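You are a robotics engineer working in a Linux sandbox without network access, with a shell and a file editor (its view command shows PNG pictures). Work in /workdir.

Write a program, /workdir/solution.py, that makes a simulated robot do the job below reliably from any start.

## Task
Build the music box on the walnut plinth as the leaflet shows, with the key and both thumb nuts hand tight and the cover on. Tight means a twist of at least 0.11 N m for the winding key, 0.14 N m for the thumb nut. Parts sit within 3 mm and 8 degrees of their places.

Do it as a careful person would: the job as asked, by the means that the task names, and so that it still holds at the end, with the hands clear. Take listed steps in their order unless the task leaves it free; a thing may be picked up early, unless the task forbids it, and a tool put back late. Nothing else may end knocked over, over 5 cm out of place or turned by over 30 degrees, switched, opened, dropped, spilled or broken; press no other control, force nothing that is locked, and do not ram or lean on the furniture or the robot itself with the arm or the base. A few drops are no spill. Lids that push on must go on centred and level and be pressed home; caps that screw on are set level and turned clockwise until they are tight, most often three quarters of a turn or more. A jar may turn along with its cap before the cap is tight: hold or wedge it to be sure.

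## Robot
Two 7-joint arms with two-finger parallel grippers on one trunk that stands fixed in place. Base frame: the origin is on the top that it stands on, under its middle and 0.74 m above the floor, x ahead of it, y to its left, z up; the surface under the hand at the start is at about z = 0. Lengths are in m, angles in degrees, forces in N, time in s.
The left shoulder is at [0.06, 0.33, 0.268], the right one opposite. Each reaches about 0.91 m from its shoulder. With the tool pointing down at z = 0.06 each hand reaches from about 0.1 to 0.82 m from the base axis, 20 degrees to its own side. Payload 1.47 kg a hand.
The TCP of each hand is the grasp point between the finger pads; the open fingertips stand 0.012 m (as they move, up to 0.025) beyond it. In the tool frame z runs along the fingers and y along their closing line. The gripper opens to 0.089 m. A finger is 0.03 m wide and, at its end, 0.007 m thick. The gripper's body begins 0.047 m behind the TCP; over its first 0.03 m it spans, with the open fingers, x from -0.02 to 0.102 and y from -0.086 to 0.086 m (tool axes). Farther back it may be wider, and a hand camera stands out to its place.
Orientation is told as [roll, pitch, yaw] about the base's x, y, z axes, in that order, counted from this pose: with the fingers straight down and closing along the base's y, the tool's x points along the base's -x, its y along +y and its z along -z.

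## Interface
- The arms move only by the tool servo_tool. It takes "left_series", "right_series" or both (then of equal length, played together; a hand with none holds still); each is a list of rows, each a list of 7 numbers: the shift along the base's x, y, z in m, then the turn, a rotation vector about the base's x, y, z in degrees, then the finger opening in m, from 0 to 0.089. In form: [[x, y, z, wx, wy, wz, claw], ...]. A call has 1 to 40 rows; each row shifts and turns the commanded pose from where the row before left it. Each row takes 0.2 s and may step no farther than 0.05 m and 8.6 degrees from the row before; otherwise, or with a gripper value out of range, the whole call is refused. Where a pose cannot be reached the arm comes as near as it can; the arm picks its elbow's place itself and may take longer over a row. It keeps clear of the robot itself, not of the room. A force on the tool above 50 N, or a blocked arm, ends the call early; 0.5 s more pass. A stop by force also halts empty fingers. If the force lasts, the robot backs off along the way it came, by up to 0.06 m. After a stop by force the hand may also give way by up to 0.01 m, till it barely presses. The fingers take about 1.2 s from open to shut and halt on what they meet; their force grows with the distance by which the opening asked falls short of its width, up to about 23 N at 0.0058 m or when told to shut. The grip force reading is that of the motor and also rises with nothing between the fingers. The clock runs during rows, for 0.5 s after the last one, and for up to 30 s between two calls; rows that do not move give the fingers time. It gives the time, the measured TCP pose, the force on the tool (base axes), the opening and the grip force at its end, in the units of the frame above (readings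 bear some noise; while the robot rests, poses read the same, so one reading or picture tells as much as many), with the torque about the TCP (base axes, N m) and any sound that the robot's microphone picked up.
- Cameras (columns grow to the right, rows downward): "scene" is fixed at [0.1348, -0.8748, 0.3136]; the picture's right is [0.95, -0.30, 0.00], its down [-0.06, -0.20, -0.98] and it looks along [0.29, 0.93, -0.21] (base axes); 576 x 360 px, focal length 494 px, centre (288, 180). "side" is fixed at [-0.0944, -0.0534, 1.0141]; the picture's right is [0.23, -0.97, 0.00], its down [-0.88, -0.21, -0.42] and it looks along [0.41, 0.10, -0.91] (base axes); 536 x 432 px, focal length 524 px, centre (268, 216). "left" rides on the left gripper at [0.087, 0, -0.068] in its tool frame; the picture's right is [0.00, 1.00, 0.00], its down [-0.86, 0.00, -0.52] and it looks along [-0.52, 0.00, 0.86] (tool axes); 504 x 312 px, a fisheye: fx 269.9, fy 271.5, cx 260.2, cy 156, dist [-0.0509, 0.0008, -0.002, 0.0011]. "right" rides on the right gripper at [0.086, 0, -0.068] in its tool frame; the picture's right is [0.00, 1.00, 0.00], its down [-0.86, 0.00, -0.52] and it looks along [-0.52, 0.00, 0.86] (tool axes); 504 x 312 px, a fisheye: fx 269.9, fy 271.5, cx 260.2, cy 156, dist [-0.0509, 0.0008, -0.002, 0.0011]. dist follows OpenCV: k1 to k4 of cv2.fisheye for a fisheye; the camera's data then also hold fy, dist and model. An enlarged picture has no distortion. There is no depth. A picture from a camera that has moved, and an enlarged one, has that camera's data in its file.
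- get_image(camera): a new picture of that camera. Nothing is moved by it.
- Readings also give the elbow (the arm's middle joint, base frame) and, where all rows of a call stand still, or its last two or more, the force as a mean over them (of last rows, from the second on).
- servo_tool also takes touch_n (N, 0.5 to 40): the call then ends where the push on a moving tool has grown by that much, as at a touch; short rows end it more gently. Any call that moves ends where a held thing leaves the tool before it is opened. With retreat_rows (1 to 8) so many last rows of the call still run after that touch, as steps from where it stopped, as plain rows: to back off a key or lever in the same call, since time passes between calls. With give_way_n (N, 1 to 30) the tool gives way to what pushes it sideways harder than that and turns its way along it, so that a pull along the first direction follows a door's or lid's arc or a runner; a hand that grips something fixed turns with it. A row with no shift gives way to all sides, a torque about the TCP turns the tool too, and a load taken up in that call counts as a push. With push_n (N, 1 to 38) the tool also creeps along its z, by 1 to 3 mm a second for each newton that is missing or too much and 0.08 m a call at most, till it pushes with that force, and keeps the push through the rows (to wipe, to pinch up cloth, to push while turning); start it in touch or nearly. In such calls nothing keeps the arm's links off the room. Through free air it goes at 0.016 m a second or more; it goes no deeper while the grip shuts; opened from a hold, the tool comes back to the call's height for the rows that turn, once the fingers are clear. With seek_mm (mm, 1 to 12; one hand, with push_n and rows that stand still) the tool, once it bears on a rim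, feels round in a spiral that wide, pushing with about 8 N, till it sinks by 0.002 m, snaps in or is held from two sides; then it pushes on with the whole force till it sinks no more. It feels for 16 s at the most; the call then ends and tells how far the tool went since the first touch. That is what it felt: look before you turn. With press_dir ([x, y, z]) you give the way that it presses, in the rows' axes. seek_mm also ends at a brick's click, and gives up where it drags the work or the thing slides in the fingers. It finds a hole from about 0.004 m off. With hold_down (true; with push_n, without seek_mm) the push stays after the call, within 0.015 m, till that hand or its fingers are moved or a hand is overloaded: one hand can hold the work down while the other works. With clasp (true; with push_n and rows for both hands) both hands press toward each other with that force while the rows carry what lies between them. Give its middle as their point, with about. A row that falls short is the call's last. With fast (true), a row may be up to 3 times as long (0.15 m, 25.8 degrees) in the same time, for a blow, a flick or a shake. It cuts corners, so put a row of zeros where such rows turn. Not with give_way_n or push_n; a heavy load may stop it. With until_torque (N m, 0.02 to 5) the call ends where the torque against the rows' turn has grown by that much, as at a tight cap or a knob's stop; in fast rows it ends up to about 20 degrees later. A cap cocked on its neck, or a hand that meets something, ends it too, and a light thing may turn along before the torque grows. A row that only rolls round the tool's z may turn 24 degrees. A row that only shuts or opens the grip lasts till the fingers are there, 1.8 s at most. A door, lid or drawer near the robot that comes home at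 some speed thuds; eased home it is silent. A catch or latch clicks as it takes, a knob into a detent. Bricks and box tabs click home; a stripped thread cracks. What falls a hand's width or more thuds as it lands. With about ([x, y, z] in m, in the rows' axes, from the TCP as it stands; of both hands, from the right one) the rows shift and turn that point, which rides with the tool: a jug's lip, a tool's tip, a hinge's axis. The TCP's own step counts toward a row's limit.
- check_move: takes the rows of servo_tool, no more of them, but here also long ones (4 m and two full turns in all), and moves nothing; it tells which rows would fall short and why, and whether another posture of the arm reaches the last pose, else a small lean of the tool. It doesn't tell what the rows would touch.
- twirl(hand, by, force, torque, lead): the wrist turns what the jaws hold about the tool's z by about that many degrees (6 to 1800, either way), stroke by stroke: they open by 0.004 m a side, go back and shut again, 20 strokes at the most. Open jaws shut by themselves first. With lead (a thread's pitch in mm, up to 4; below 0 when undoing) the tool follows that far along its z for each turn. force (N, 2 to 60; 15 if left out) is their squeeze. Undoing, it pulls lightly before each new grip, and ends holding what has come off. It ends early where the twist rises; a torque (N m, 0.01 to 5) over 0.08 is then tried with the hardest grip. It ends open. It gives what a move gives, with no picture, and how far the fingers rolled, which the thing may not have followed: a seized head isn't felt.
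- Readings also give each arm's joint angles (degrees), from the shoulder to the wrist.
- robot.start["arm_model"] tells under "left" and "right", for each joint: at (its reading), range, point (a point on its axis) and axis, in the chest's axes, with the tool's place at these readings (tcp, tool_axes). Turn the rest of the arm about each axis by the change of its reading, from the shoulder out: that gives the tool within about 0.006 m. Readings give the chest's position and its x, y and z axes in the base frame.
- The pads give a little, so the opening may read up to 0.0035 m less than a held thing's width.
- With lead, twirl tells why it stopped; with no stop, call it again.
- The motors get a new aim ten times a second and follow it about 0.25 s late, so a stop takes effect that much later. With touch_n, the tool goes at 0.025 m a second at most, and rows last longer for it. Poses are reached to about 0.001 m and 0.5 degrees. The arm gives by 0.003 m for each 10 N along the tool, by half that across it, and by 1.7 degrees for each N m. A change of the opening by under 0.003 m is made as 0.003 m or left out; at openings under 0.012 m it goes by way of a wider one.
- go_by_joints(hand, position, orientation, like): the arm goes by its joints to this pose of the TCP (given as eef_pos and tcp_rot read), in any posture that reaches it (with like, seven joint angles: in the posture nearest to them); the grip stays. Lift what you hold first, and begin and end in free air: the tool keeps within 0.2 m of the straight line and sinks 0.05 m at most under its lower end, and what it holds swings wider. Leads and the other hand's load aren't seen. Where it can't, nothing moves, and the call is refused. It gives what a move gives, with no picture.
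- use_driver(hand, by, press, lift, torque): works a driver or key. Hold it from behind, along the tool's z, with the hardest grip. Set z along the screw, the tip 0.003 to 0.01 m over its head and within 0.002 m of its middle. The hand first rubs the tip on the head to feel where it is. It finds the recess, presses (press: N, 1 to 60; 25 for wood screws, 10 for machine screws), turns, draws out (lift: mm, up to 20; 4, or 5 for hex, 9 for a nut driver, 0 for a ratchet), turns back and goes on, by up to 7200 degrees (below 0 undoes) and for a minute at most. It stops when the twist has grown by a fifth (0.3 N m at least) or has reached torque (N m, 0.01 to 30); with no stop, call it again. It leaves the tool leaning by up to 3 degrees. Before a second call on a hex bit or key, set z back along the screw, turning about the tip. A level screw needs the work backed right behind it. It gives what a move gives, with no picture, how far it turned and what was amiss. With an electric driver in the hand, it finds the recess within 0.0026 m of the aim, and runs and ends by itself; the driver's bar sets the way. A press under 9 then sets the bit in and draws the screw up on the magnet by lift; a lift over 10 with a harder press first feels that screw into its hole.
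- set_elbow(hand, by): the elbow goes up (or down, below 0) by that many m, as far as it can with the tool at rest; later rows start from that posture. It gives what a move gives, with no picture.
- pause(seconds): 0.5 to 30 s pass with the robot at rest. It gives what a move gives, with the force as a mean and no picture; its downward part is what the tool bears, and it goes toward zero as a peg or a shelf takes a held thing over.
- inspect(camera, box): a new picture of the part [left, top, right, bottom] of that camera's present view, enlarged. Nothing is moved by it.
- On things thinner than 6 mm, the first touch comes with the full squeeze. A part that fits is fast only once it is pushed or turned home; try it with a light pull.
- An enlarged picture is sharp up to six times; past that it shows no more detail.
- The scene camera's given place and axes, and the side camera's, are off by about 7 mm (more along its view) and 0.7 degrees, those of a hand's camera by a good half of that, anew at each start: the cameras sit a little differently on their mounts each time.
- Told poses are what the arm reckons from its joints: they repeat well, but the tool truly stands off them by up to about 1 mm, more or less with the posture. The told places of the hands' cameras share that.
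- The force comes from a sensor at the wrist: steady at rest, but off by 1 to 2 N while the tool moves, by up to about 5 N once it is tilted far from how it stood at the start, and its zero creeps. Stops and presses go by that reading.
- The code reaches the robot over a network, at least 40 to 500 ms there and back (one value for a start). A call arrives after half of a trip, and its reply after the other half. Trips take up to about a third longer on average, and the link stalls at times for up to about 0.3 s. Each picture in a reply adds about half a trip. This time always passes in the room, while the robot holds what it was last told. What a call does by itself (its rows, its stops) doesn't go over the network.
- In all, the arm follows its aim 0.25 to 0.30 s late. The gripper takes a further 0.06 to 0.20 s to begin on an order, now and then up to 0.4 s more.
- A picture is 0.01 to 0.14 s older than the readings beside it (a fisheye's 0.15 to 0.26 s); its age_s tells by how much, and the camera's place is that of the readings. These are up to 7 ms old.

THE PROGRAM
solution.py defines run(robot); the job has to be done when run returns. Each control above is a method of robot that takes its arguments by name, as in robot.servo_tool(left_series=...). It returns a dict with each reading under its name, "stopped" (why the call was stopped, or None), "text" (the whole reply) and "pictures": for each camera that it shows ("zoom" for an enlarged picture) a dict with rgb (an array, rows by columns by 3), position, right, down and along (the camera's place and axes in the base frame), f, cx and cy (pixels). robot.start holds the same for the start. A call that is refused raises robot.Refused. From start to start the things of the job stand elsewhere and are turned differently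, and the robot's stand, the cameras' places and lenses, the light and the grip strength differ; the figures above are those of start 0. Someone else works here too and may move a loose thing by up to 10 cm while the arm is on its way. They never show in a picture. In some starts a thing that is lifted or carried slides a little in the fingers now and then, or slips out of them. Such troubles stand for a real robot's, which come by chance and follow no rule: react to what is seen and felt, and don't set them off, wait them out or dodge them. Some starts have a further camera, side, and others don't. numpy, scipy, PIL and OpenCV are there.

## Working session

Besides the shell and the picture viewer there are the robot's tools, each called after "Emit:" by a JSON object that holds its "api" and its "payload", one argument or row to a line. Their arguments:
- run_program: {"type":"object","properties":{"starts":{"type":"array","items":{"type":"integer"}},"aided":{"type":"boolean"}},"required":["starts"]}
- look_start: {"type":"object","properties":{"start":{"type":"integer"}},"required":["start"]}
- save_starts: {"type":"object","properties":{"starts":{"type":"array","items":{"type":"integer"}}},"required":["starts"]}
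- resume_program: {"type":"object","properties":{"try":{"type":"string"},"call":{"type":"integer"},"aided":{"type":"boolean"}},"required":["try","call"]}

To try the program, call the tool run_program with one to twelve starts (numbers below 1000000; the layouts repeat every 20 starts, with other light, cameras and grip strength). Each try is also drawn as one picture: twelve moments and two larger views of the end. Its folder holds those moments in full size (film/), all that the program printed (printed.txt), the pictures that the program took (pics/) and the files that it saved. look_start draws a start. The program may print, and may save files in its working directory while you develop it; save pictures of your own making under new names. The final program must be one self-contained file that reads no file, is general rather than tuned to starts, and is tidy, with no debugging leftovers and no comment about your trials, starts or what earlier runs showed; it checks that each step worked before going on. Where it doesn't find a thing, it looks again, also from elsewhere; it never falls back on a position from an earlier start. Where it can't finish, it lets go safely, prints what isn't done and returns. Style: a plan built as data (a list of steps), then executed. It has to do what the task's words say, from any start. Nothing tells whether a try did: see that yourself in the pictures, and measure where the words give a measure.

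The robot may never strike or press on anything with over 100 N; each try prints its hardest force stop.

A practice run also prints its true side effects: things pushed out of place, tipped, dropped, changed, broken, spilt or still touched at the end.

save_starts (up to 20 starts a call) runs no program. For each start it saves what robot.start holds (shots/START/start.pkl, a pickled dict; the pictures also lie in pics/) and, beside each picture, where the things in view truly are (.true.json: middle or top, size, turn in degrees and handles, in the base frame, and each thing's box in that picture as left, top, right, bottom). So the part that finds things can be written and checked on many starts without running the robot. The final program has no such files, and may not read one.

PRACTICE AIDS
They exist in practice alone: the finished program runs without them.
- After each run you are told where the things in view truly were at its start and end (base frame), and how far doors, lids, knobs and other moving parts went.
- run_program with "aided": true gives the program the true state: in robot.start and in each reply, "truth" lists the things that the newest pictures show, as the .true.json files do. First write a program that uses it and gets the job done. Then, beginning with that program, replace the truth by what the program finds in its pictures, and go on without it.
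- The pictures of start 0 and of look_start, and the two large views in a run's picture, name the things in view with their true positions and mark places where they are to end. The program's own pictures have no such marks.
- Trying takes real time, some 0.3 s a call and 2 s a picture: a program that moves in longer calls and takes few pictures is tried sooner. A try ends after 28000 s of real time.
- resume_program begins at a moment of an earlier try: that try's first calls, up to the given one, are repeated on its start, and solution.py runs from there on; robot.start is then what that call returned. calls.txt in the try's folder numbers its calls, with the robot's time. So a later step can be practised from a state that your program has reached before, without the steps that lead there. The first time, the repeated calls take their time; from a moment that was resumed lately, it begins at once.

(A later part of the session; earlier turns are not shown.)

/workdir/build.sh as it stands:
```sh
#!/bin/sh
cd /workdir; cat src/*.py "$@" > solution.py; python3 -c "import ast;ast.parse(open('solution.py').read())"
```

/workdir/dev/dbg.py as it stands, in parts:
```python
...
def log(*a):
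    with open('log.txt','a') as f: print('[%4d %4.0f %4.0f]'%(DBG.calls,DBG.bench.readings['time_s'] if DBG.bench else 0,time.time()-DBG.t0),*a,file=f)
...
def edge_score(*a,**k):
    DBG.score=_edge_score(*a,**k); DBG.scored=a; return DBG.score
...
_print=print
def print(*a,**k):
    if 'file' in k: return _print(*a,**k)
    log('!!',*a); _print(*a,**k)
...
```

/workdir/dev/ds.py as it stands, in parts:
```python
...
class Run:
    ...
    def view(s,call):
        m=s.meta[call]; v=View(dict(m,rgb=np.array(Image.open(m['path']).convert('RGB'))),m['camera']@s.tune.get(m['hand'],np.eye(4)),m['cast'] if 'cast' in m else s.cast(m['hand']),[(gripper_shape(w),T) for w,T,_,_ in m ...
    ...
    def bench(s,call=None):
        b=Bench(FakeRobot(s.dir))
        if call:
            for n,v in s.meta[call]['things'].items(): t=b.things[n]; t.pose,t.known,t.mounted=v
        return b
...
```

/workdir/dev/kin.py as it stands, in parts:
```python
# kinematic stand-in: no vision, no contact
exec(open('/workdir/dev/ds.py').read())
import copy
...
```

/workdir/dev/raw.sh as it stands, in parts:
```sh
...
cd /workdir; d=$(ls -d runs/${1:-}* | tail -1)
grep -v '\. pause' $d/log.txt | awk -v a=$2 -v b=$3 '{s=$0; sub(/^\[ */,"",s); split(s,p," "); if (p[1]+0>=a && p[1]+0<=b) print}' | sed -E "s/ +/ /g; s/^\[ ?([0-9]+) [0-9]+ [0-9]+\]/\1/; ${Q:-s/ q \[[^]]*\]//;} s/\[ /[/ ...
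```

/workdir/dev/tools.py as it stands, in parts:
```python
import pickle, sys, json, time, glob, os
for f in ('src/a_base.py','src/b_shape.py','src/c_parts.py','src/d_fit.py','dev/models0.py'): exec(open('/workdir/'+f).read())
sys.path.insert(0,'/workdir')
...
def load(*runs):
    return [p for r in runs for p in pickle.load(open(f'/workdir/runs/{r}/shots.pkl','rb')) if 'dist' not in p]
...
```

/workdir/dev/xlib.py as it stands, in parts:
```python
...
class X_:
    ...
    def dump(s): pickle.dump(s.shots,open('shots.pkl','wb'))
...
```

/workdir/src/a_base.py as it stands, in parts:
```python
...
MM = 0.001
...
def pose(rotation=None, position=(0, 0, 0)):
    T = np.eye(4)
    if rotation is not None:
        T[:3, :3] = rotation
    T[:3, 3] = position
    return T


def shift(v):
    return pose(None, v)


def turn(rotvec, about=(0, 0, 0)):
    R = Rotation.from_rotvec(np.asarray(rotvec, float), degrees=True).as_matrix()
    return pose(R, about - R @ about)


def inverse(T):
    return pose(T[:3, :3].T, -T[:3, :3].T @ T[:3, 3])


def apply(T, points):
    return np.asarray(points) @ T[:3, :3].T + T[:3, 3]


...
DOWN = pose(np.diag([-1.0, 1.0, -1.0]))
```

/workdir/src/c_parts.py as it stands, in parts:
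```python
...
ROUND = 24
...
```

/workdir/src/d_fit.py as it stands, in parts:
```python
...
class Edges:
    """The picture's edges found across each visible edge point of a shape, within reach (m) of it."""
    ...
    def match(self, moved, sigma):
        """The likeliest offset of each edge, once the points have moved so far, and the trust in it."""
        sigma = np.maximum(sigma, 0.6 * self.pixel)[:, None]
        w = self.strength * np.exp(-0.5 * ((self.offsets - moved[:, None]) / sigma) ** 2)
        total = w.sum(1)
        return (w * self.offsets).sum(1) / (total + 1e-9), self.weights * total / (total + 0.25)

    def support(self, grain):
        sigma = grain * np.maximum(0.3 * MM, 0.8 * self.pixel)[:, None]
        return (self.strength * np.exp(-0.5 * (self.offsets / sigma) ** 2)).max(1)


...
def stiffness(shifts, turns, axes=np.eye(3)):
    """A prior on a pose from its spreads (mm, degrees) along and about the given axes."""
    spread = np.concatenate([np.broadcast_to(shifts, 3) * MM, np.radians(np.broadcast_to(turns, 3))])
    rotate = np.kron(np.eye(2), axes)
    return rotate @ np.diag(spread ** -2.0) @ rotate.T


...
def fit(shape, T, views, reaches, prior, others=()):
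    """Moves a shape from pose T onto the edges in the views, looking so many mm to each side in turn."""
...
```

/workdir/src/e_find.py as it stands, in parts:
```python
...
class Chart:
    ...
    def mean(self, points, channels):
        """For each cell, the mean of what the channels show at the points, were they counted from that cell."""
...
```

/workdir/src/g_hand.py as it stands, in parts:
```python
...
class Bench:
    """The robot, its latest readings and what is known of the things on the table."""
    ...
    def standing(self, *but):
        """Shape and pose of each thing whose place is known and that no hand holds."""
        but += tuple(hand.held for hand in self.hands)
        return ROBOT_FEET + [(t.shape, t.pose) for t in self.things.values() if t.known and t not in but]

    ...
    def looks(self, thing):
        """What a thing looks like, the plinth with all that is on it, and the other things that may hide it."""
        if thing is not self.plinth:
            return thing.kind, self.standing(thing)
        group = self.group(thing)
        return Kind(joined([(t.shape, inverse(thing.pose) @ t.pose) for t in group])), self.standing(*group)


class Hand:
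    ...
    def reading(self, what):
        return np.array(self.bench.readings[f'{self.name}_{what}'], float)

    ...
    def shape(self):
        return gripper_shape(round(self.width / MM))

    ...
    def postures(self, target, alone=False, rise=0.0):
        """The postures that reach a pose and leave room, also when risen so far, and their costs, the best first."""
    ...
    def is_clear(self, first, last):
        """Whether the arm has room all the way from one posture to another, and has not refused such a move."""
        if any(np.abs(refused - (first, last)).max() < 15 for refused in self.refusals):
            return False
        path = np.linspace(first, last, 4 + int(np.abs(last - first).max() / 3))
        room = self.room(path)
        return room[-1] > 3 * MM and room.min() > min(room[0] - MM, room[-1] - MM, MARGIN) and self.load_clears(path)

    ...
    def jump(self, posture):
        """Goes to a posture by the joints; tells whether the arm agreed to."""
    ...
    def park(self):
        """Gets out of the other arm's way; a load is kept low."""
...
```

```bash
cd /workdir && python3 - <<'E'
import re
p='src/a_base.py'; s=open(p).read()
s=s.replace("    return pose(T[:3, :3].T, -T[:3, :3].T @ T[:3, 3])\n","    return np.linalg.inv(T)\n")
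open(p,'w').write(s)
E
cat > dev/x11.py <<'E'
# true / false scores of track calls
import re
exec(open('/workdir/dev/ds.py').read())
def measures(shape,T,views,others):
    found=[Edges(v,shape,T,0.9*MM,others) for v in views]; total=sum(e.weights.sum() for e in found)
    s=sum(e.support(1)@e.weights for e in found)/(total+5)
    found=[Edges(v,shape,T,4*MM,others) for v in views]
    prof=[]
    for d in (0,-3,-2,2,3):
        acc=0
        for e in found:
            sigma=np.maximum(0.3*MM,0.8*e.pixel)[:,None]
            acc+=(e.strength*np.exp(-0.5*((e.offsets-d*MM)/sigma)**2)).max(1)@e.weights
        prof.append(acc/(total+5))
    sh=[edge_score(shape,shift(np.array(d)*MM)@T,views,others) for d in ((3,3,0),(3,-3,0),(-3,3,0),(-3,-3,0))]
    return s,prof[0],np.mean(prof[1:]),np.mean(sh)
rng=np.random.default_rng(0); out=[]
for pat in sys.argv[2:]:
    R=Run(pat); n=0
    for l in open(R.dir+'/log.txt'):
        m=re.match(r'\[ *(\d+) .*?\] (!?)track (.*?) (\d\.\d\d) moved',l)
        if not m: continue
        call,name=int(m[1]),m[3]
        if call>960 or call not in R.meta: continue
        b=R.bench(call); v=R.view(call); meta=R.meta[call]; load=[]
        for t in b.things.values(): t.pose=pose(Rotation.from_matrix(t.pose[:3,:3]).as_matrix(),t.pose[:3,3])
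        for h,(w,T,held,hold) in zip(b.hands,meta['hands']):
            h.held=held and b.things[held]
            if held and h.name==meta['hand']: load=[(h.held.shape,T@hold)]; heldname=held
        thing=b.things[name]; kind,others=b.looks(thing)
        prior=stiffness((1,1,0.2),(0.1,0.1,1)) if load else stiffness((0.6,0.6,0.3),0.6)
        for false in (0,1,2):
            T0=thing.pose
            if false:
                a=rng.uniform(0,6.3); T0=shift(rng.uniform(0.006,0.015 if false==1 else 0.08)*np.array([np.cos(a),np.sin(a),0]))@turn(Z*rng.uniform(-10,10)*(false-0.7),thing.middle)@T0
            T=fit(thing.shape,T0,[v],(3,2,1,0.7),prior,b.standing(thing)+load)
            if not false: Tt=T
            off=np.abs(apply(T,thing.shape.corners)-apply(Tt,thing.shape.corners)).max()/MM if thing.kind.folds!=ROUND else np.linalg.norm(apply(T,thing.shape.middle)-apply(Tt,thing.shape.middle))/MM
            out.append((pat,call,name,heldname if load else '',false,off,m[2]=='!')+measures(kind.shape,T,[v],others+load))
    pickle.dump(out,open(sys.argv[1],'wb'))
E
(OMP_NUM_THREADS=1 python3 dev/x11.py /tmp/a.pkl 032_start207 032_start219 032_start200 030_start100 030_start101 > /tmp/a.txt 2>&1 &) ; OMP_NUM_THREADS=1 timeout 560 python3 dev/x11.py /tmp/b.pkl 032_start203 032_start211 032_start216 030_start104 030_start111; cat /tmp/a.txt
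```

```text
(no output)
```

```bash
cd /workdir && sleep 20; pgrep -f x11.py; cat /tmp/a.txt; cat > dev/x12.py <<'E'
import pickle,numpy as np
np.set_printoptions(precision=2,suppress=True,linewidth=190)
D=pickle.load(open('/tmp/a.pkl','rb'))+pickle.load(open('/tmp/b.pkl','rb'))
print(len(D))
groups={}
for pat,call,name,held,false,off,bad,s,p0,pc,sh in D:
    if false and off<2.5: continue
    if not false and bad and name not in('plinth','bedplate'): print('bad',pat,call,name,round(s,2)); continue
    key=(name.replace('first ','').replace('second ',''),'cover' if held=='cover' else '')
    groups.setdefault(key,[[],[]])[bool(false)].append((s,s-sh,s/(sh+0.03),p0-pc))
for k,(t,f) in groups.items():
    t,f=np.array(t),np.array(f)
    print(k,len(t),len(f),'true min',t.min(0),'p10',np.percentile(t,10,0),'| false max',f.max(0),'p90',np.percentile(f,90,0))
E
python3 dev/x12.py
```

```text
8464
1122
('bedplate', '') 79 158 true min [0.52 0.48 4.25 0.47] p10 [0.59 0.55 6.54 0.55] | false max [0.54 0.49 8.77 0.49] p90 [0.28 0.22 3.53 0.22]
('plinth', '') 54 108 true min [0.35 0.22 2.03 0.23] p10 [0.38 0.26 2.58 0.26] | false max [ 0.82  0.81 20.47  0.75] p90 [0.19 0.12 1.95 0.12]
('spring barrel', '') 26 52 true min [0.59 0.52 4.83 0.47] p10 [0.61 0.53 5.1  0.57] | false max [0.18 0.12 2.02 0.12] p90 [0.07 0.02 0.93 0.03]
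('winding key', '') 48 96 true min [0.59 0.39 1.81 0.27] p10 [0.71 0.57 4.02 0.36] | false max [0.77 0.72 9.75 0.44] p90 [0.39 0.32 3.36 0.22]
('cylinder', '') 24 48 true min [0.38 0.31 3.35 0.33] p10 [0.46 0.38 3.51 0.36] | false max [0.31 0.25 3.51 0.27] p90 [0.14 0.07 1.38 0.09]
('governor', '') 24 48 true min [0.4  0.13 1.34 0.16] p10 [0.71 0.39 1.95 0.39] | false max [0.47 0.28 5.1  0.38] p90 [0.32 0.21 2.87 0.23]
('comb', '') 14 28 true min [0.55 0.49 5.58 0.5 ] p10 [0.57 0.52 5.82 0.51] | false max [0.45 0.37 4.   0.33] p90 [0.3  0.23 3.16 0.23]
('thumb nut', '') 48 96 true min [0.7  0.58 4.11 0.52] p10 [0.72 0.61 4.65 0.58] | false max [0.33 0.2  2.11 0.17] p90 [0.13 0.05 1.15 0.05]
('cover', '') 22 44 true min [0.41 0.32 3.36 0.38] p10 [0.45 0.36 3.79 0.42] | false max [0.42 0.38 7.11 0.38] p90 [0.14 0.09 1.73 0.1 ]
('plinth', 'cover') 35 70 true min [0.23 0.12 1.64 0.13] p10 [0.26 0.18 2.32 0.19] | false max [0.27 0.21 2.98 0.21] p90 [0.2  0.14 2.18 0.15]
```

```bash
cd /workdir && grep -lE 'moved plinth' runs/0[23]*/log.txt | tr '\n' ' '; echo; python3 - <<'E'
import re,glob,numpy as np
np.set_printoptions(precision=2,suppress=True,linewidth=190)
G={}
for f in sorted(glob.glob('/workdir/runs/02[6-9]*/log.txt')+glob.glob('/workdir/runs/03*/log.txt')):
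    for l in open(f):
        m=re.match(r'\[ *(\d+) .*?\] (!?)STUDY (.*?) (\d\.\d\d) \[(.*?)\].*ERR \[(.*?)\] yaw (-?\d+)',l)
        if not m or int(m[1])>960: continue
        e=np.linalg.norm(np.array(m[6].split(),float)); name=m[3].replace('first ','').replace('second ','')
        p=np.array(m[5].split(),float)
        if name=='plinth' and int(m[1])>200: name+=' late'
        if name=='cover' and p[2]>14: name+=' on'
        G.setdefault(name,[[],[]])[int(e>4)].append(float(m[4]))
for k,(t,f) in G.items(): print(k,len(t),'true',np.sort(t)[:7],'med %.2f'%np.median(t),'| false',np.sort(f)[::-1][:6])
E
```

```text
runs/032_start219/log.txt 
plinth 17 true [0.38 0.41 0.41 0.41 0.42 0.44 0.44] med 0.44 | false []
bedplate 31 true [0.43 0.45 0.46 0.47 0.5  0.52 0.52] med 0.58 | false [0.7  0.66 0.64 0.64 0.63 0.63]
plinth late 20 true [0.31 0.32 0.32 0.33 0.33 0.33 0.34] med 0.35 | false []
spring barrel 28 true [0.49 0.5  0.53 0.53 0.53 0.54 0.54] med 0.57 | false []
winding key 39 true [0.62 0.63 0.67 0.67 0.68 0.68 0.68] med 0.72 | false []
cylinder 33 true [0.4  0.4  0.42 0.42 0.42 0.43 0.44] med 0.49 | false []
governor 30 true [0.48 0.49 0.51 0.52 0.55 0.55 0.55] med 0.60 | false [0.58]
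comb 15 true [0.55 0.58 0.6  0.6  0.62 0.62 0.62] med 0.63 | false []
thumb nut 57 true [0.49 0.59 0.6  0.62 0.62 0.62 0.62] med 0.68 | false []
cover 14 true [0.35 0.37 0.39 0.4  0.41 0.41 0.42] med 0.43 | false []
cover on 5 true [0.42 0.46 0.47 0.48 0.52] med 0.47 | false []
```

```bash
cd /workdir && for r in 211 203 207 216; do echo "--- $r"; grep -nE '!! .*(blocked|stopped)' runs/032_start$r/log.txt | while IFS=: read n rest; do sed -n "$((n-3)),$((n))p" runs/032_start$r/log.txt | grep -v '\. pause' | sed -E 's/ +/ /g; s/\[ /[/g; s/ \]/]/g; s/stops so far: [0-9]+//' | cut -c1-420; echo; done; done
```

```text
--- 211
[383 740 1132] . go_by r -> [446.3 -329.8 553.3] [0.0, 0.3, 179.9] F [-0.4, -0.2, -0.1] Tz 0.02 w 88.9 q [72 -1 -71 60 -1 120 1] room 70 
[384 743 1133] . go_by l -> [512.5 330.2 449.9] [-0.2, -0.2, -145.8] F [-0.1, 0.3, -0.3] Tz 0.01 w 32.5 q [67 1 -67 80 1 100 34] room 41 
[385 744 1134] . go_by l -> [494.9 319. 425.1] [3.2, -5.6, -145.5] F [-0.2, 0.4, -0.4] Tz 0.02 w 32.5 q [61 -6 -58 87 1 98 37] room 14 stopped (left hand): the arm was blocked (forearm on something outside the left forearm leant on something, up to 35 N 
[385 744 1134] !! While mounting the governor: the left arm was stopped: stopped (left hand): the arm was blocked (forearm on something outside); the commanded pose is now the measured one.

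--- 203
[25 42 33] . go_by r -> [446.2 -329.6 553.1] [0.0, 0.1, 179.8] F [-0.3, 0.3, -0.2] Tz 0.0 w 88.8 q [76 0 -76 60 0 120 0] room 70 
[26 45 38] . go_by l -> [512.3 329.9 450.] [0.0, -0.1, 101.0] F [-0.1, 0.0, -0.1] Tz 0.0 w 88.8 q [65 0 -65 80 0 100 -79] room 39 
[27 48 40] . go_by l -> [411.9 202.9 372.6] [6.2, 18.2, 55.6] F [-0.3, 0.2, -0.1] Tz 0.02 w 88.8 q [44 -11 -29 103 10 98 -110] room 16 stopped (left hand): the arm was blocked; the commanded pose is now th the left forearm leant on something, up to 40 N hardest press of base, trunk or arm so far: 38 N 
[27 48 40] !! While finding the plinth and the parts: the left arm was stopped: stopped (left hand): the arm was blocked; the commanded pose is now the measured one.

--- 207
[415 830 1259] . go_by r -> [446.3 -329.9 553.] [-0.1, 0.0, -180.0] F [0.8, -0.8, 0.1] Tz 0.0 w 88.3 q [70 0 -70 60 0 120 0] room 70 
[416 832 1262] . go_by l -> [512.6 329.7 449.8] [-0.1, -0.1, -135.1] F [-0.5, -0.4, 0.4] Tz 0.0 w 0.0 q [78 1 -79 80 1 100 44] room 43 
[417 834 1264] . go_by l -> [428.6 330.8 371.5] [2.2, -15.7, -125.1] F [-0.2, 0.0, 0.6] Tz 0.01 w 0.0 q [48 -22 -46 108 0 94 60] room -46 stopped (left hand): the arm was blocked; the commanded pose is now th the left forearm leant on something, up to 23 N 
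[417 834 1264] !! While mounting the governor: the left arm was stopped: stopped (left hand): the arm was blocked; the commanded pose is now the measured one.

--- 216
[175 370 797] == mounting the spring barrel
[176 371 798] . servo r 5 [0. 0. 68. 0. 0. 0.] -> [108.3 213. 164.9] [-0.7, 0.4, -16.4] F [-0.1, 0.2, -0.6] Tz 0.01 w 42.9 q [69 19 17 104 -6 58 -75] room 9 
[177 372 799] . go_by r -> [109.6 213. 165.3] [-0.7, 0.3, -16.4] F [0.6, 0.1, -0.1] Tz 0.0 w 42.9 q [69 19 17 104 -6 59 -75] room 10 stopped (left hand): the arm was blocked (arm near the other arm); the 
[177 372 799] !! While mounting the spring barrel: the right arm was stopped: stopped (left hand): the arm was blocked (arm near the other arm); the commanded pose is now the measured one.

[213 489 928] !! While mounting the spring barrel: the fingers did not close on the spring barrel.
[213 489 928] == mounting the spring barrel
[214 489 929] . go_by r -> [108.3 212.8 244.9] [0.1, 0.1, -20.0] F [0.0, 0.3, -0.1] Tz 0.01 w 43.2 q [115 16 -34 97 10 70 -82] room 17 stopped (left hand): the arm was blocked (arm near the other arm); the 
[214 489 929] !! While mounting the spring barrel: the right arm was stopped: stopped (left hand): the arm was blocked (arm near the other arm); the commanded pose is now the measured one.
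```

```bash
cd /workdir && ls runs/032_start207 | grep -vE '^(f[0-9]|state)' ; sed -n '415,418p' runs/032_start207/calls.txt | cut -c1-400; head -c 600 runs/032_start207/printed.txt
```

```text
calls.txt
film
film.png
log.txt
pics
printed.txt
solution.py
start.pkl
views.pkl
415 829.5 s go_by_joints
416 832.5 s go_by_joints
417 834.4 s go_by_joints
418 837.1 s go_by_joints
While mounting the cylinder: the cylinder slipped out of the fingers.
While mounting the governor: the left arm was stopped: stopped (left hand): the arm was blocked; the commanded pose is now the measured one.
While mounting the cover: the plinth is not seen past the cover.
While mounting the cover: the cover is not seen in the fingers.
While mounting the cover: the plinth is not seen past the cover.
While mounting the cover: the plinth is not found.
While mounting the cover: the plinth is not found.
While mounting the cover: the cover is not found.
While mounting the cover: the cover is not 
```

```bash
cd /workdir && python3 - <<'E'
import re,glob,numpy as np
for f in sorted(glob.glob('/workdir/runs/032*/log.txt')):
    last={}; out=[]; park=[]
    for l in open(f):
        m=re.match(r'\[ *(\d+) .*?\] \. (\w+) ([lr]) .* q \[(.*?)\] room (-?\d+)',l)
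        if not m: continue
        q=np.array(m[4].split(),float); h=m[3]
        if m[2]=='go_by' and h in last:
            for w in ((5,-33,25,149,15,62),(5,-35,20,124,12,89),(0,0,0,80,0,100)):
                if abs(q[3]-w[3])<3 and abs(q[5]-w[5])<3 and abs(q[4]-w[4])<6 and abs(q[1]-w[1])<4: out.append(f"{m[1]}{h} {last[h][:3].astype(int)}->{q[:3].astype(int)}")
            if abs(q[3]-60)<3 and abs(q[5]-120)<3: park.append(f"{h}{int(last[h][0])}>{int(q[0])}")
        last[h]=q
    print(f[-16:-8],'WP',*out[:10]); print('   park',*park[:22])
E
grep -c REFUSED runs/032*/log.txt
```

```text
start200 WP 381l [ 60  -1 -59]->[  6 -33  24]
   park l37>69 r17>72 l40>77 r41>70 l24>77 r55>24 l21>75 r32>70 l42>60 r56>58 l-29>74 l58>32 l55>22 l47>16 r55>26
start203 WP 26l [ 69   0 -70]->[ 65   0 -65] 80l [ 18 -28  26]->[0 0 0] 174l [ 13 -56  46]->[-3  0  3] 725r [-23 -22  -1]->[  6 -32  24] 739r [ 83 -47 -21]->[  5 -33  25]
   park l35>69 r30>76 l67>75 r16>79 l0>0 r60>78 l-3>-3 r19>76 l72>63 l70>31 r29>81
start207 WP 58l [ 10 -27  23]->[-3  0  3] 416l [ 80   0 -80]->[ 78   1 -79] 418l [ 48 -22 -46]->[  5 -33  25] 1035l [ 67 -23  14]->[  6 -33  25] 1151l [ 12 -37  30]->[-5  0  5]
   park l87>79 r55>77 l-3>-3 r25>81 l82>78 r42>74 l61>80 r39>70 l52>74 l59>24 l64>70 l55>68 l57>79 l61>30 l57>77 l57>44 l41>70 l-5>-5 r35>82 l37>56 r25>75 l36>60
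start211 WP 58l [ -1 -67  33]->[-3  0  3] 384l [ 68   0 -69]->[ 67   1 -67] 386l [ 61  -6 -58]->[ 17   0 -17]
   park l47>49 r5>74 l-3>-3 r42>79 l58>68 r79>79 l58>23 r13>76 l62>68 r42>72 l60>76 r36>77
start216 WP 58l [  5 -62  43]->[  4 -33  26] 144r [ 59   0 -59]->[  5 -33  25] 158l [ 35 -58  46]->[  5 -33  25] 180l [ 75   0 -74]->[  6 -33  24] 193l [ 34 -53  46]->[  6 -33  24] 216l [ 79  -1 -77]->[  6 -32  24] 220l [  0 -70  33]->[  5 -33  25] 221l [  5 -33  25]->[  4 -33  26] 222l [  4 -33  26]->[  3 -33  27] 223l [  3 -33  27]->[  4 -35  20]
   park l44>64 r69>76 l4>76 r50>59 l53>63 r87>59 l5>75 r69>76 l6>79 r115>71 l6>78 r52>19 l26>73 r33>74 l46>64 r31>79 l62>76 r37>80 l62>78 r44>74 l6>73
start219 WP 58l [  5 -22  16]->[-3  0  3] 145l [ 68   0 -68]->[ 66   0 -66] 147l [ 60  -5 -59]->[ 12   0 -12] 247l [ 28 -19  -5]->[ 2  0 -2] 418r [68  7  1]->[  6 -32  24] 444l [ 35  26 -26]->[  4 -33  26] 905r [ -4 -34   1]->[  5 -33  25] 941l [12 -1  7]->[  6 -33  24] 1129r [ 81 -23   2]->[  6 -33  24] 1133r [70 17  1]->[  5 -33  25]
   park l36>69 r43>79 l-3>-3 r45>81 l66>68 r46>77 l2>2 r1>67 l48>68 r74>75 l69>73 l68>70 l66>77 l68>70 r46>77 r41>76 r39>77 r55>78 r27>75 r55>78 r37>59 l61>23
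runs/032_start200/log.txt:0
runs/032_start203/log.txt:0
runs/032_start207/log.txt:1
runs/032_start211/log.txt:1
runs/032_start216/log.txt:29
runs/032_start219/log.txt:2
```

```bash
cd /workdir && cat > dev/r2.py <<'E'

def run(robot):
    bench=Bench(robot); h=bench.hands[1]
    A=np.array([30.,-30,0,120,0,70,0]); B=np.array([60.,-30,-30,110,0,70,0])
    def go(q):
        ok=h.jump(np.array(q,float)); return ok
    for q2 in (0,2,4,7,10,-2,-4,-7,-10):
        for S in (A,B):
            go(S); a=h.joints; P=[85,q2,-85,60,0,120,0]; ok=go(P); _print(q2,ok,np.round(a-S),np.round(h.joints),h.reading('elbow'))
    rng=np.random.default_rng(0)
    for k in range(24):
        T=shift((rng.uniform(.15,.45),rng.uniform(-.35,0),rng.uniform(.18,.25)))@turn(Z*rng.uniform(0,360))@DOWN
        Q,c=h.postures(T)
        if not len(Q): continue
        q=Q[rng.integers(len(Q))]
        if not h.is_clear(h.joints,q): continue
        ok=go(q); _print(ok,np.round(q),np.round(h.joints-q))
E
./build.sh dev/dbg.py dev/r2.py
```

```text
(no output)
```

Emit:
{"api": "run_program", "payload": {
  "starts": [0],
  "aided": true
}}

```text
start 0: the program ran to its end; ended at 165 s after 57 calls; force stops 0; side effects: none; picture: runs/033_start0/film.png
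truly, at the start (base frame, m): walnut plinth middle [0.321, -0.014, 0.03], turned -104.0 degrees; bedplate middle [0.404, 0.207, 0.025], turned 14.0 degrees; spring barrel middle [0.218, 0.292, 0.013], turned 134.0 degrees; pinned cylinder middle [0.323, -0.225, 0.024], turned -90.0 degrees; fan governor middle [0.21, 0.359, 0.017], turned 83.0 degrees; steel comb middle [0.324, -0.328, 0.021], turned -90.0 degrees; clear cover middle [0.417, -0.278, 0.047], turned 89.0 degrees; winding key middle [0.25, 0.158, 0.013], turned -56.0 degrees; thumb nut middle [0.277, -0.226, 0.017], turned 29.0 degrees; thumb nut middle [0.26, -0.31, 0.017], turned -90.0 degrees; music box leaflet middle [0.608, -0.069, 0.133], turned -88.0 degrees; movement board middle [0.325, 0.22, 0.009], turned -90.0 degrees; cover board middle [0.345, -0.27, 0.016], turned -90.0 degrees; pen pot middle [0.65, 0.48, 0.049], turned -70.0 degrees
truly, at the end (base frame, m): walnut plinth middle [0.321, -0.014, 0.03], turned -104.0 degrees; bedplate middle [0.404, 0.207, 0.025], turned 14.0 degrees; spring barrel middle [0.218, 0.292, 0.013], turned 134.0 degrees; pinned cylinder middle [0.323, -0.225, 0.024], turned -90.0 degrees; fan governor middle [0.21, 0.359, 0.017], turned 83.0 degrees; steel comb middle [0.324, -0.328, 0.021], turned -90.0 degrees; clear cover middle [0.417, -0.278, 0.047], turned 89.0 degrees; winding key middle [0.25, 0.158, 0.013], turned -56.0 degrees; thumb nut middle [0.277, -0.226, 0.017], turned 29.0 degrees; thumb nut middle [0.26, -0.31, 0.017], turned -90.0 degrees; cover board middle [0.345, -0.27, 0.016], turned -90.0 degrees; movement board middle [0.325, 0.22, 0.009], turned -90.0 degrees; music box leaflet middle [0.608, -0.069, 0.133], turned -88.0 degrees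; tape measure middle [0.65, -0.52, 0.033], turned -65.0 degrees; pen pot middle [0.65, 0.48, 0.049], turned -70.0 degrees
e [ 1. -0. -0.  0. -0. -0.  0.] [ 84.   8. -81.  60.  -2. 120.   1.] [ 0.12 -0.29  0.56]
10 True [-2.  1.  2. -0.  2.  0. -1.] [ 83.   9. -81.  60.  -2. 120.   1.] [ 0.12 -0.28  0.56]
-2 True [ 0.  0. -0. -0. -0.  0.  0.] [ 77.  -1. -78.  60.   1. 120.  -1.] [ 0.11 -0.33  0.56]
-2 True [-2.  1.  1. -0.  1.  0. -1.] [ 76.  -2. -76.  60.   0. 120.  -0.] [ 0.11 -0.34  0.56]
-4 True [ 1.  0. -0. -0. -1.  0.  1.] [ 82.  -3. -83.  60.   1. 120.  -1.] [ 0.11 -0.35  0.56]
-4 True [-2.  1.  1. -0.  2.  0. -1.] [ 86.  -2. -88.  60.   2. 120.  -1.] [ 0.11 -0.35  0.56]
-7 True [ 1.  0. -0. -0. -0.  0.  0.] [ 86.  -7. -86.  60.   0. 120.  -0.] [ 0.11 -0.36  0.56]
-7 True [-3.  1.  2. -0.  2.  0. -1.] [ 85.  -7. -85.  60.  -0. 120.   0.] [ 0.11 -0.37  0.56]
-10 True [ 1.  0. -0.  0. -0.  0.  0.] [ 84. -11. -83.  60.  -1. 120.   1.] [ 0.11 -0.38  0.56]
-10 True [-3.  1.  2.  0.  1.  0. -1.] [ 84. -10. -84.  60.   0. 120.   0.] [ 0.11 -0.38  0.56]
True [  55.  -42.  -37.  154.  -26.   64. -148.] [-1.  0.  1.  0.  0. -0. -1.]
True [ 137.   27. -117.  127.   26.   68.   -9.] [-3.  3.  2. -0.  3.  1. -2.]
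True [ -5. -33.  11. 144.   6.  68. -13.] [ 1.  0. -1.  0. -0. -0.  0.]
True [ 12. -56.  21. 164.  19.  71. 153.] [-1. -1.  1. -0.  1.  0. -1.]
True [  94.  -39.  -52.  141.  -32.   69. -117.] [-2.  2.  2.  0.  2. -1. -2.]
True [ 126.   24. -105.  122.   26.   67.  -58.] [-1.  1.  0. -0.  0.  0. -0.]
True [ 80. -44. -17. 154. -12.  69. 141.] [-5.  1.  4.  0.  3. -0. -3.]
True [-16. -37.  55. 131.  31.  75.  75.] [-1. -0.  0. -0.  0.  0. -0.]
True [  8. -49.  32. 155.  25.  71.  61.] [ 0.  0. -0. -0. -0. -0.  0.]
True [-54. -38.  54. 136.  32.  71. 132.] [ 1.  1. -1.  0. -1. -1.  1.]
True [ 11. -28.   0. 141.   0.  67. 170.] [-2. -0.  2.  0.  1.  0. -1.]
True [ 44. -69. -25. 162. -24.  85. -70.] [ 0.  0.  0. -0.  0.  0.  0.]
True [ -3. -41.  18. 151.  12.  70. 114.] [-1.  0.  1. -0.  0.  0. -1.]
True [-98.  27. 119. 136. -27.  61.  -8.] [ 2.  2. -2. -0. -2.  1.  2.]
True [-48.  32. 110. 121. -31.  74.  90.] [-0. -1. -0. -0.  1. -0. -1.]
True [ 86. -50. -41. 146. -31.  78.  95.] [-5.  3.  3.  0.  3. -2. -3.]
True [-25. -30.  53. 130.  25.  71. 153.] [ 0.  0. -0.  0. -0. -0.  0.]
True [147. -30. -97. 116. -34.  64. -66.] [ 0. -1.  0. -0. -1.  1.  0.]
True [ 108.   24.  -76.  113.   27.   63. -150.] [-2. -4.  4.  0. -4. -2.  3.]
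True [ 145.   30. -127.  139.   27.   63. -107.] [-3.  2.  2. -0.  2.  1. -1.]
True [ -8. -19.  18. 137.   7.  61.  26.] [ 1.  0. -1. -0. -0.  0.  0.]
```

```bash
cd /workdir && head -10 runs/033_start0/printed.txt; cat dev/kin.py | head -80
```

```text
0 True [ 1.  0. -1.  0. -1.  0.  1.] [ 78.  -0. -77.  60.  -1. 120.   0.] [ 0.11 -0.33  0.56]
0 True [-3.  1.  2. -0.  1.  0. -1.] [ 79.  -1. -77.  60.  -1. 120.   1.] [ 0.11 -0.33  0.56]
2 True [ 1. -0. -1.  0. -0. -0.  0.] [ 81.   0. -78.  60.  -2. 120.   1.] [ 0.11 -0.33  0.56]
2 True [-2.  1.  2. -0.  1.  0. -1.] [ 77.   1. -76.  60.  -1. 120.   0.] [ 0.11 -0.32  0.56]
4 True [ 1.  0. -1. -0. -0.  0.  0.] [ 81.   3. -79.  60.  -1. 120.   1.] [ 0.12 -0.31  0.56]
4 True [-3.  1.  2. -0.  2.  0. -1.] [ 77.   2. -74.  60.  -2. 120.   1.] [ 0.12 -0.32  0.56]
7 True [ 0. -0. -0.  0. -0.  0.  0.] [ 83.   6. -81.  60.  -2. 120.   1.] [ 0.12 -0.3   0.56]
7 True [-2.  1.  2. -0.  2.  0. -1.] [ 82.   6. -81.  60.  -1. 120.   1.] [ 0.12 -0.3   0.56]
10 True [ 1. -0. -0.  0. -0. -0.  0.] [ 84.   8. -81.  60.  -2. 120.   1.] [ 0.12 -0.29  0.56]
10 True [-2.  1.  2. -0.  2.  0. -1.] [ 83.   9. -81.  60.  -2. 120.   1.] [ 0.12 -0.28  0.56]
# kinematic stand-in: no vision, no contact
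exec(open('/workdir/dev/ds.py').read())
import copy
def truth_of(s):
    out={}
    for f in glob.glob(f'/workdir/shots/{s}/pics/*.true.json'):
        for t in json.load(open(f))['things']: out[t['name'],tuple(t['centre'])]=t
    return list(out.values())
def from_truth(bench,truth):
    truth=list(truth)
    for n,t in bench.things.items():
        x=[x for x in truth if x['name']==TRUE.get(n,n)][0]; truth.remove(x); mid=np.array({'plinth':[0,0,.03],'leaflet':[0,0,.1325]}.get(n,t.shape.middle))
        R=turn(Z*x['yaw'])
        if x['tilt']>20: R=R@(turn(X*x['tilt']) if n!='governor' else turn(Y*90) if x['centre'][2]<0.01 or 0.0135<x['centre'][2]<0.017 else turn(X*90))
        t.pose=shift(np.array(x['centre']))@R@shift(-mid); t.known=True
class Kin:
    class Refused(Exception): pass
    def __init__(s,n): s.start=pickle.load(open(f'/workdir/shots/{n}/start.pkl','rb')); s.r={k:v for k,v in s.start.items() if k!='pictures'}; s.warn=[]; s.n=0; s.via=0
    def set(s,h,q):
        T=h.chain.tools(q[None])[0]; s.r=dict(s.r); s.r[h.name+'_joint angles']=q; s.r[h.name+'_eef_pos']=T[:3,3]
        s.r[h.name+'_tcp_rot']=Rotation.from_matrix(T[:3,:3]@DOWN[:3,:3]).as_euler('xyz',degrees=True); s.r['stopped']=None
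        room=h.room(q[None],False)[0]
        if room<0: s.warn.append(f'{s.step}: {h.name} room {room*1e3:.0f}')
    def servo_tool(s,left_series=None,right_series=None,**k):
        h=s.bench.hands[left_series is None]; T=h.pose; q=h.joints; s.n+=1
        for row in left_series or right_series:
            T=shift(row[:3])@turn(row[3:6],T[:3,3])@T; (q,),ok=h.chain.solve(T,[q])
        if not ok[0]: s.warn.append(f'{s.step}: {h.name} glide falls short {np.round(q)}')
        s.set(h,q); s.r[h.name+'_grip_width']=max(row[6],s.widths.get(h.name,0)); return s.r
    def go_by_joints(s,hand,position,orientation,like): s.n+=1; s.set(s.bench.hands[hand=='right'],np.array(like)); return s.r
    def pause(s,seconds): s.r['stopped']=None; return s.r
class Dummy: pass
def _look(self,point,radius): v=Dummy(); v.camera=self.pose@self.camera; return v
Hand.look=_look
def take_stock(bench,views,names=KINDS): pass
def study(bench,thing):
    radius=thing.shape.radius+0.02; views_of(bench,thing.middle,radius,0.16+0.7*radius,FROM_ASIDE,2); return True
def track(hand,thing,radius,prior): return True
def look_at_load(hand): pass
def calibrate(hand): return True
def tune(hand,point): return True
def twirl(hand,twist): hand.glide(shift(Z*-0.007)@hand.pose); return True
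def wind(hand,twist): hand.roll(100-hand.wound); hand.roll(-180); hand.glide(shift(Z*-0.003)@hand.pose); return True
_close_on=close_on
def close_on(hand,thing,grasp,back,prior): hand.bench.robot.widths[hand.name]=grasp.width; _close_on(hand,thing,grasp,back,prior)
_put=put
def put(hand,host,seat,entry,stop): _put(hand,host,seat,entry,stop); hand.glide(shift(Z*(stop-height_over(hand,host,seat)))@hand.pose)
_lower=lower
def lower(hand,target,touch=4.0,pace=MM): return False if pace==0.5*MM else _lower(hand,target,touch,5*MM)
_plan_fetch=plan_fetch
def plan_fetch(bench,thing,goals):
    t0=time.time(); H=_plan_fetch(bench,thing,goals); bench.robot.plans.append(thing.name.split()[-1][:4]+':'+(''.join(f"{h.hand.name[0]}{angle(h.tool[:3,2],-Z):.0f}" for h in H[::len(H)-1]) + '*'*(len(H)>2) if H else 'NONE')+'(%.0fs)'%(time.time()-t0)); return H
def simulate(n,change=None):
    robot=Kin(n); robot.widths={}; robot.plans=[]; bench=robot.bench=Bench(robot); from_truth(bench,truth_of(n)); t0=time.time(); said=[]
    if change: change(bench)
    global print
    real=print; print=lambda s: said.append(s)
    try:
        for step in make_plan():
            robot.step=str(step); ok=carry_out(step,bench)
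            if not ok: said.append('FAILED '+str(step)); break
    finally: print=real
    print(n,'%.0fs'%(time.time()-t0),' '.join(robot.plans),flush=True)
    for s in said+sorted(set(robot.warn)): print('    ',s,flush=True)
    return bench
if __name__=='__main__':
    for n in map(int,sys.argv[1:]): simulate(n)
```

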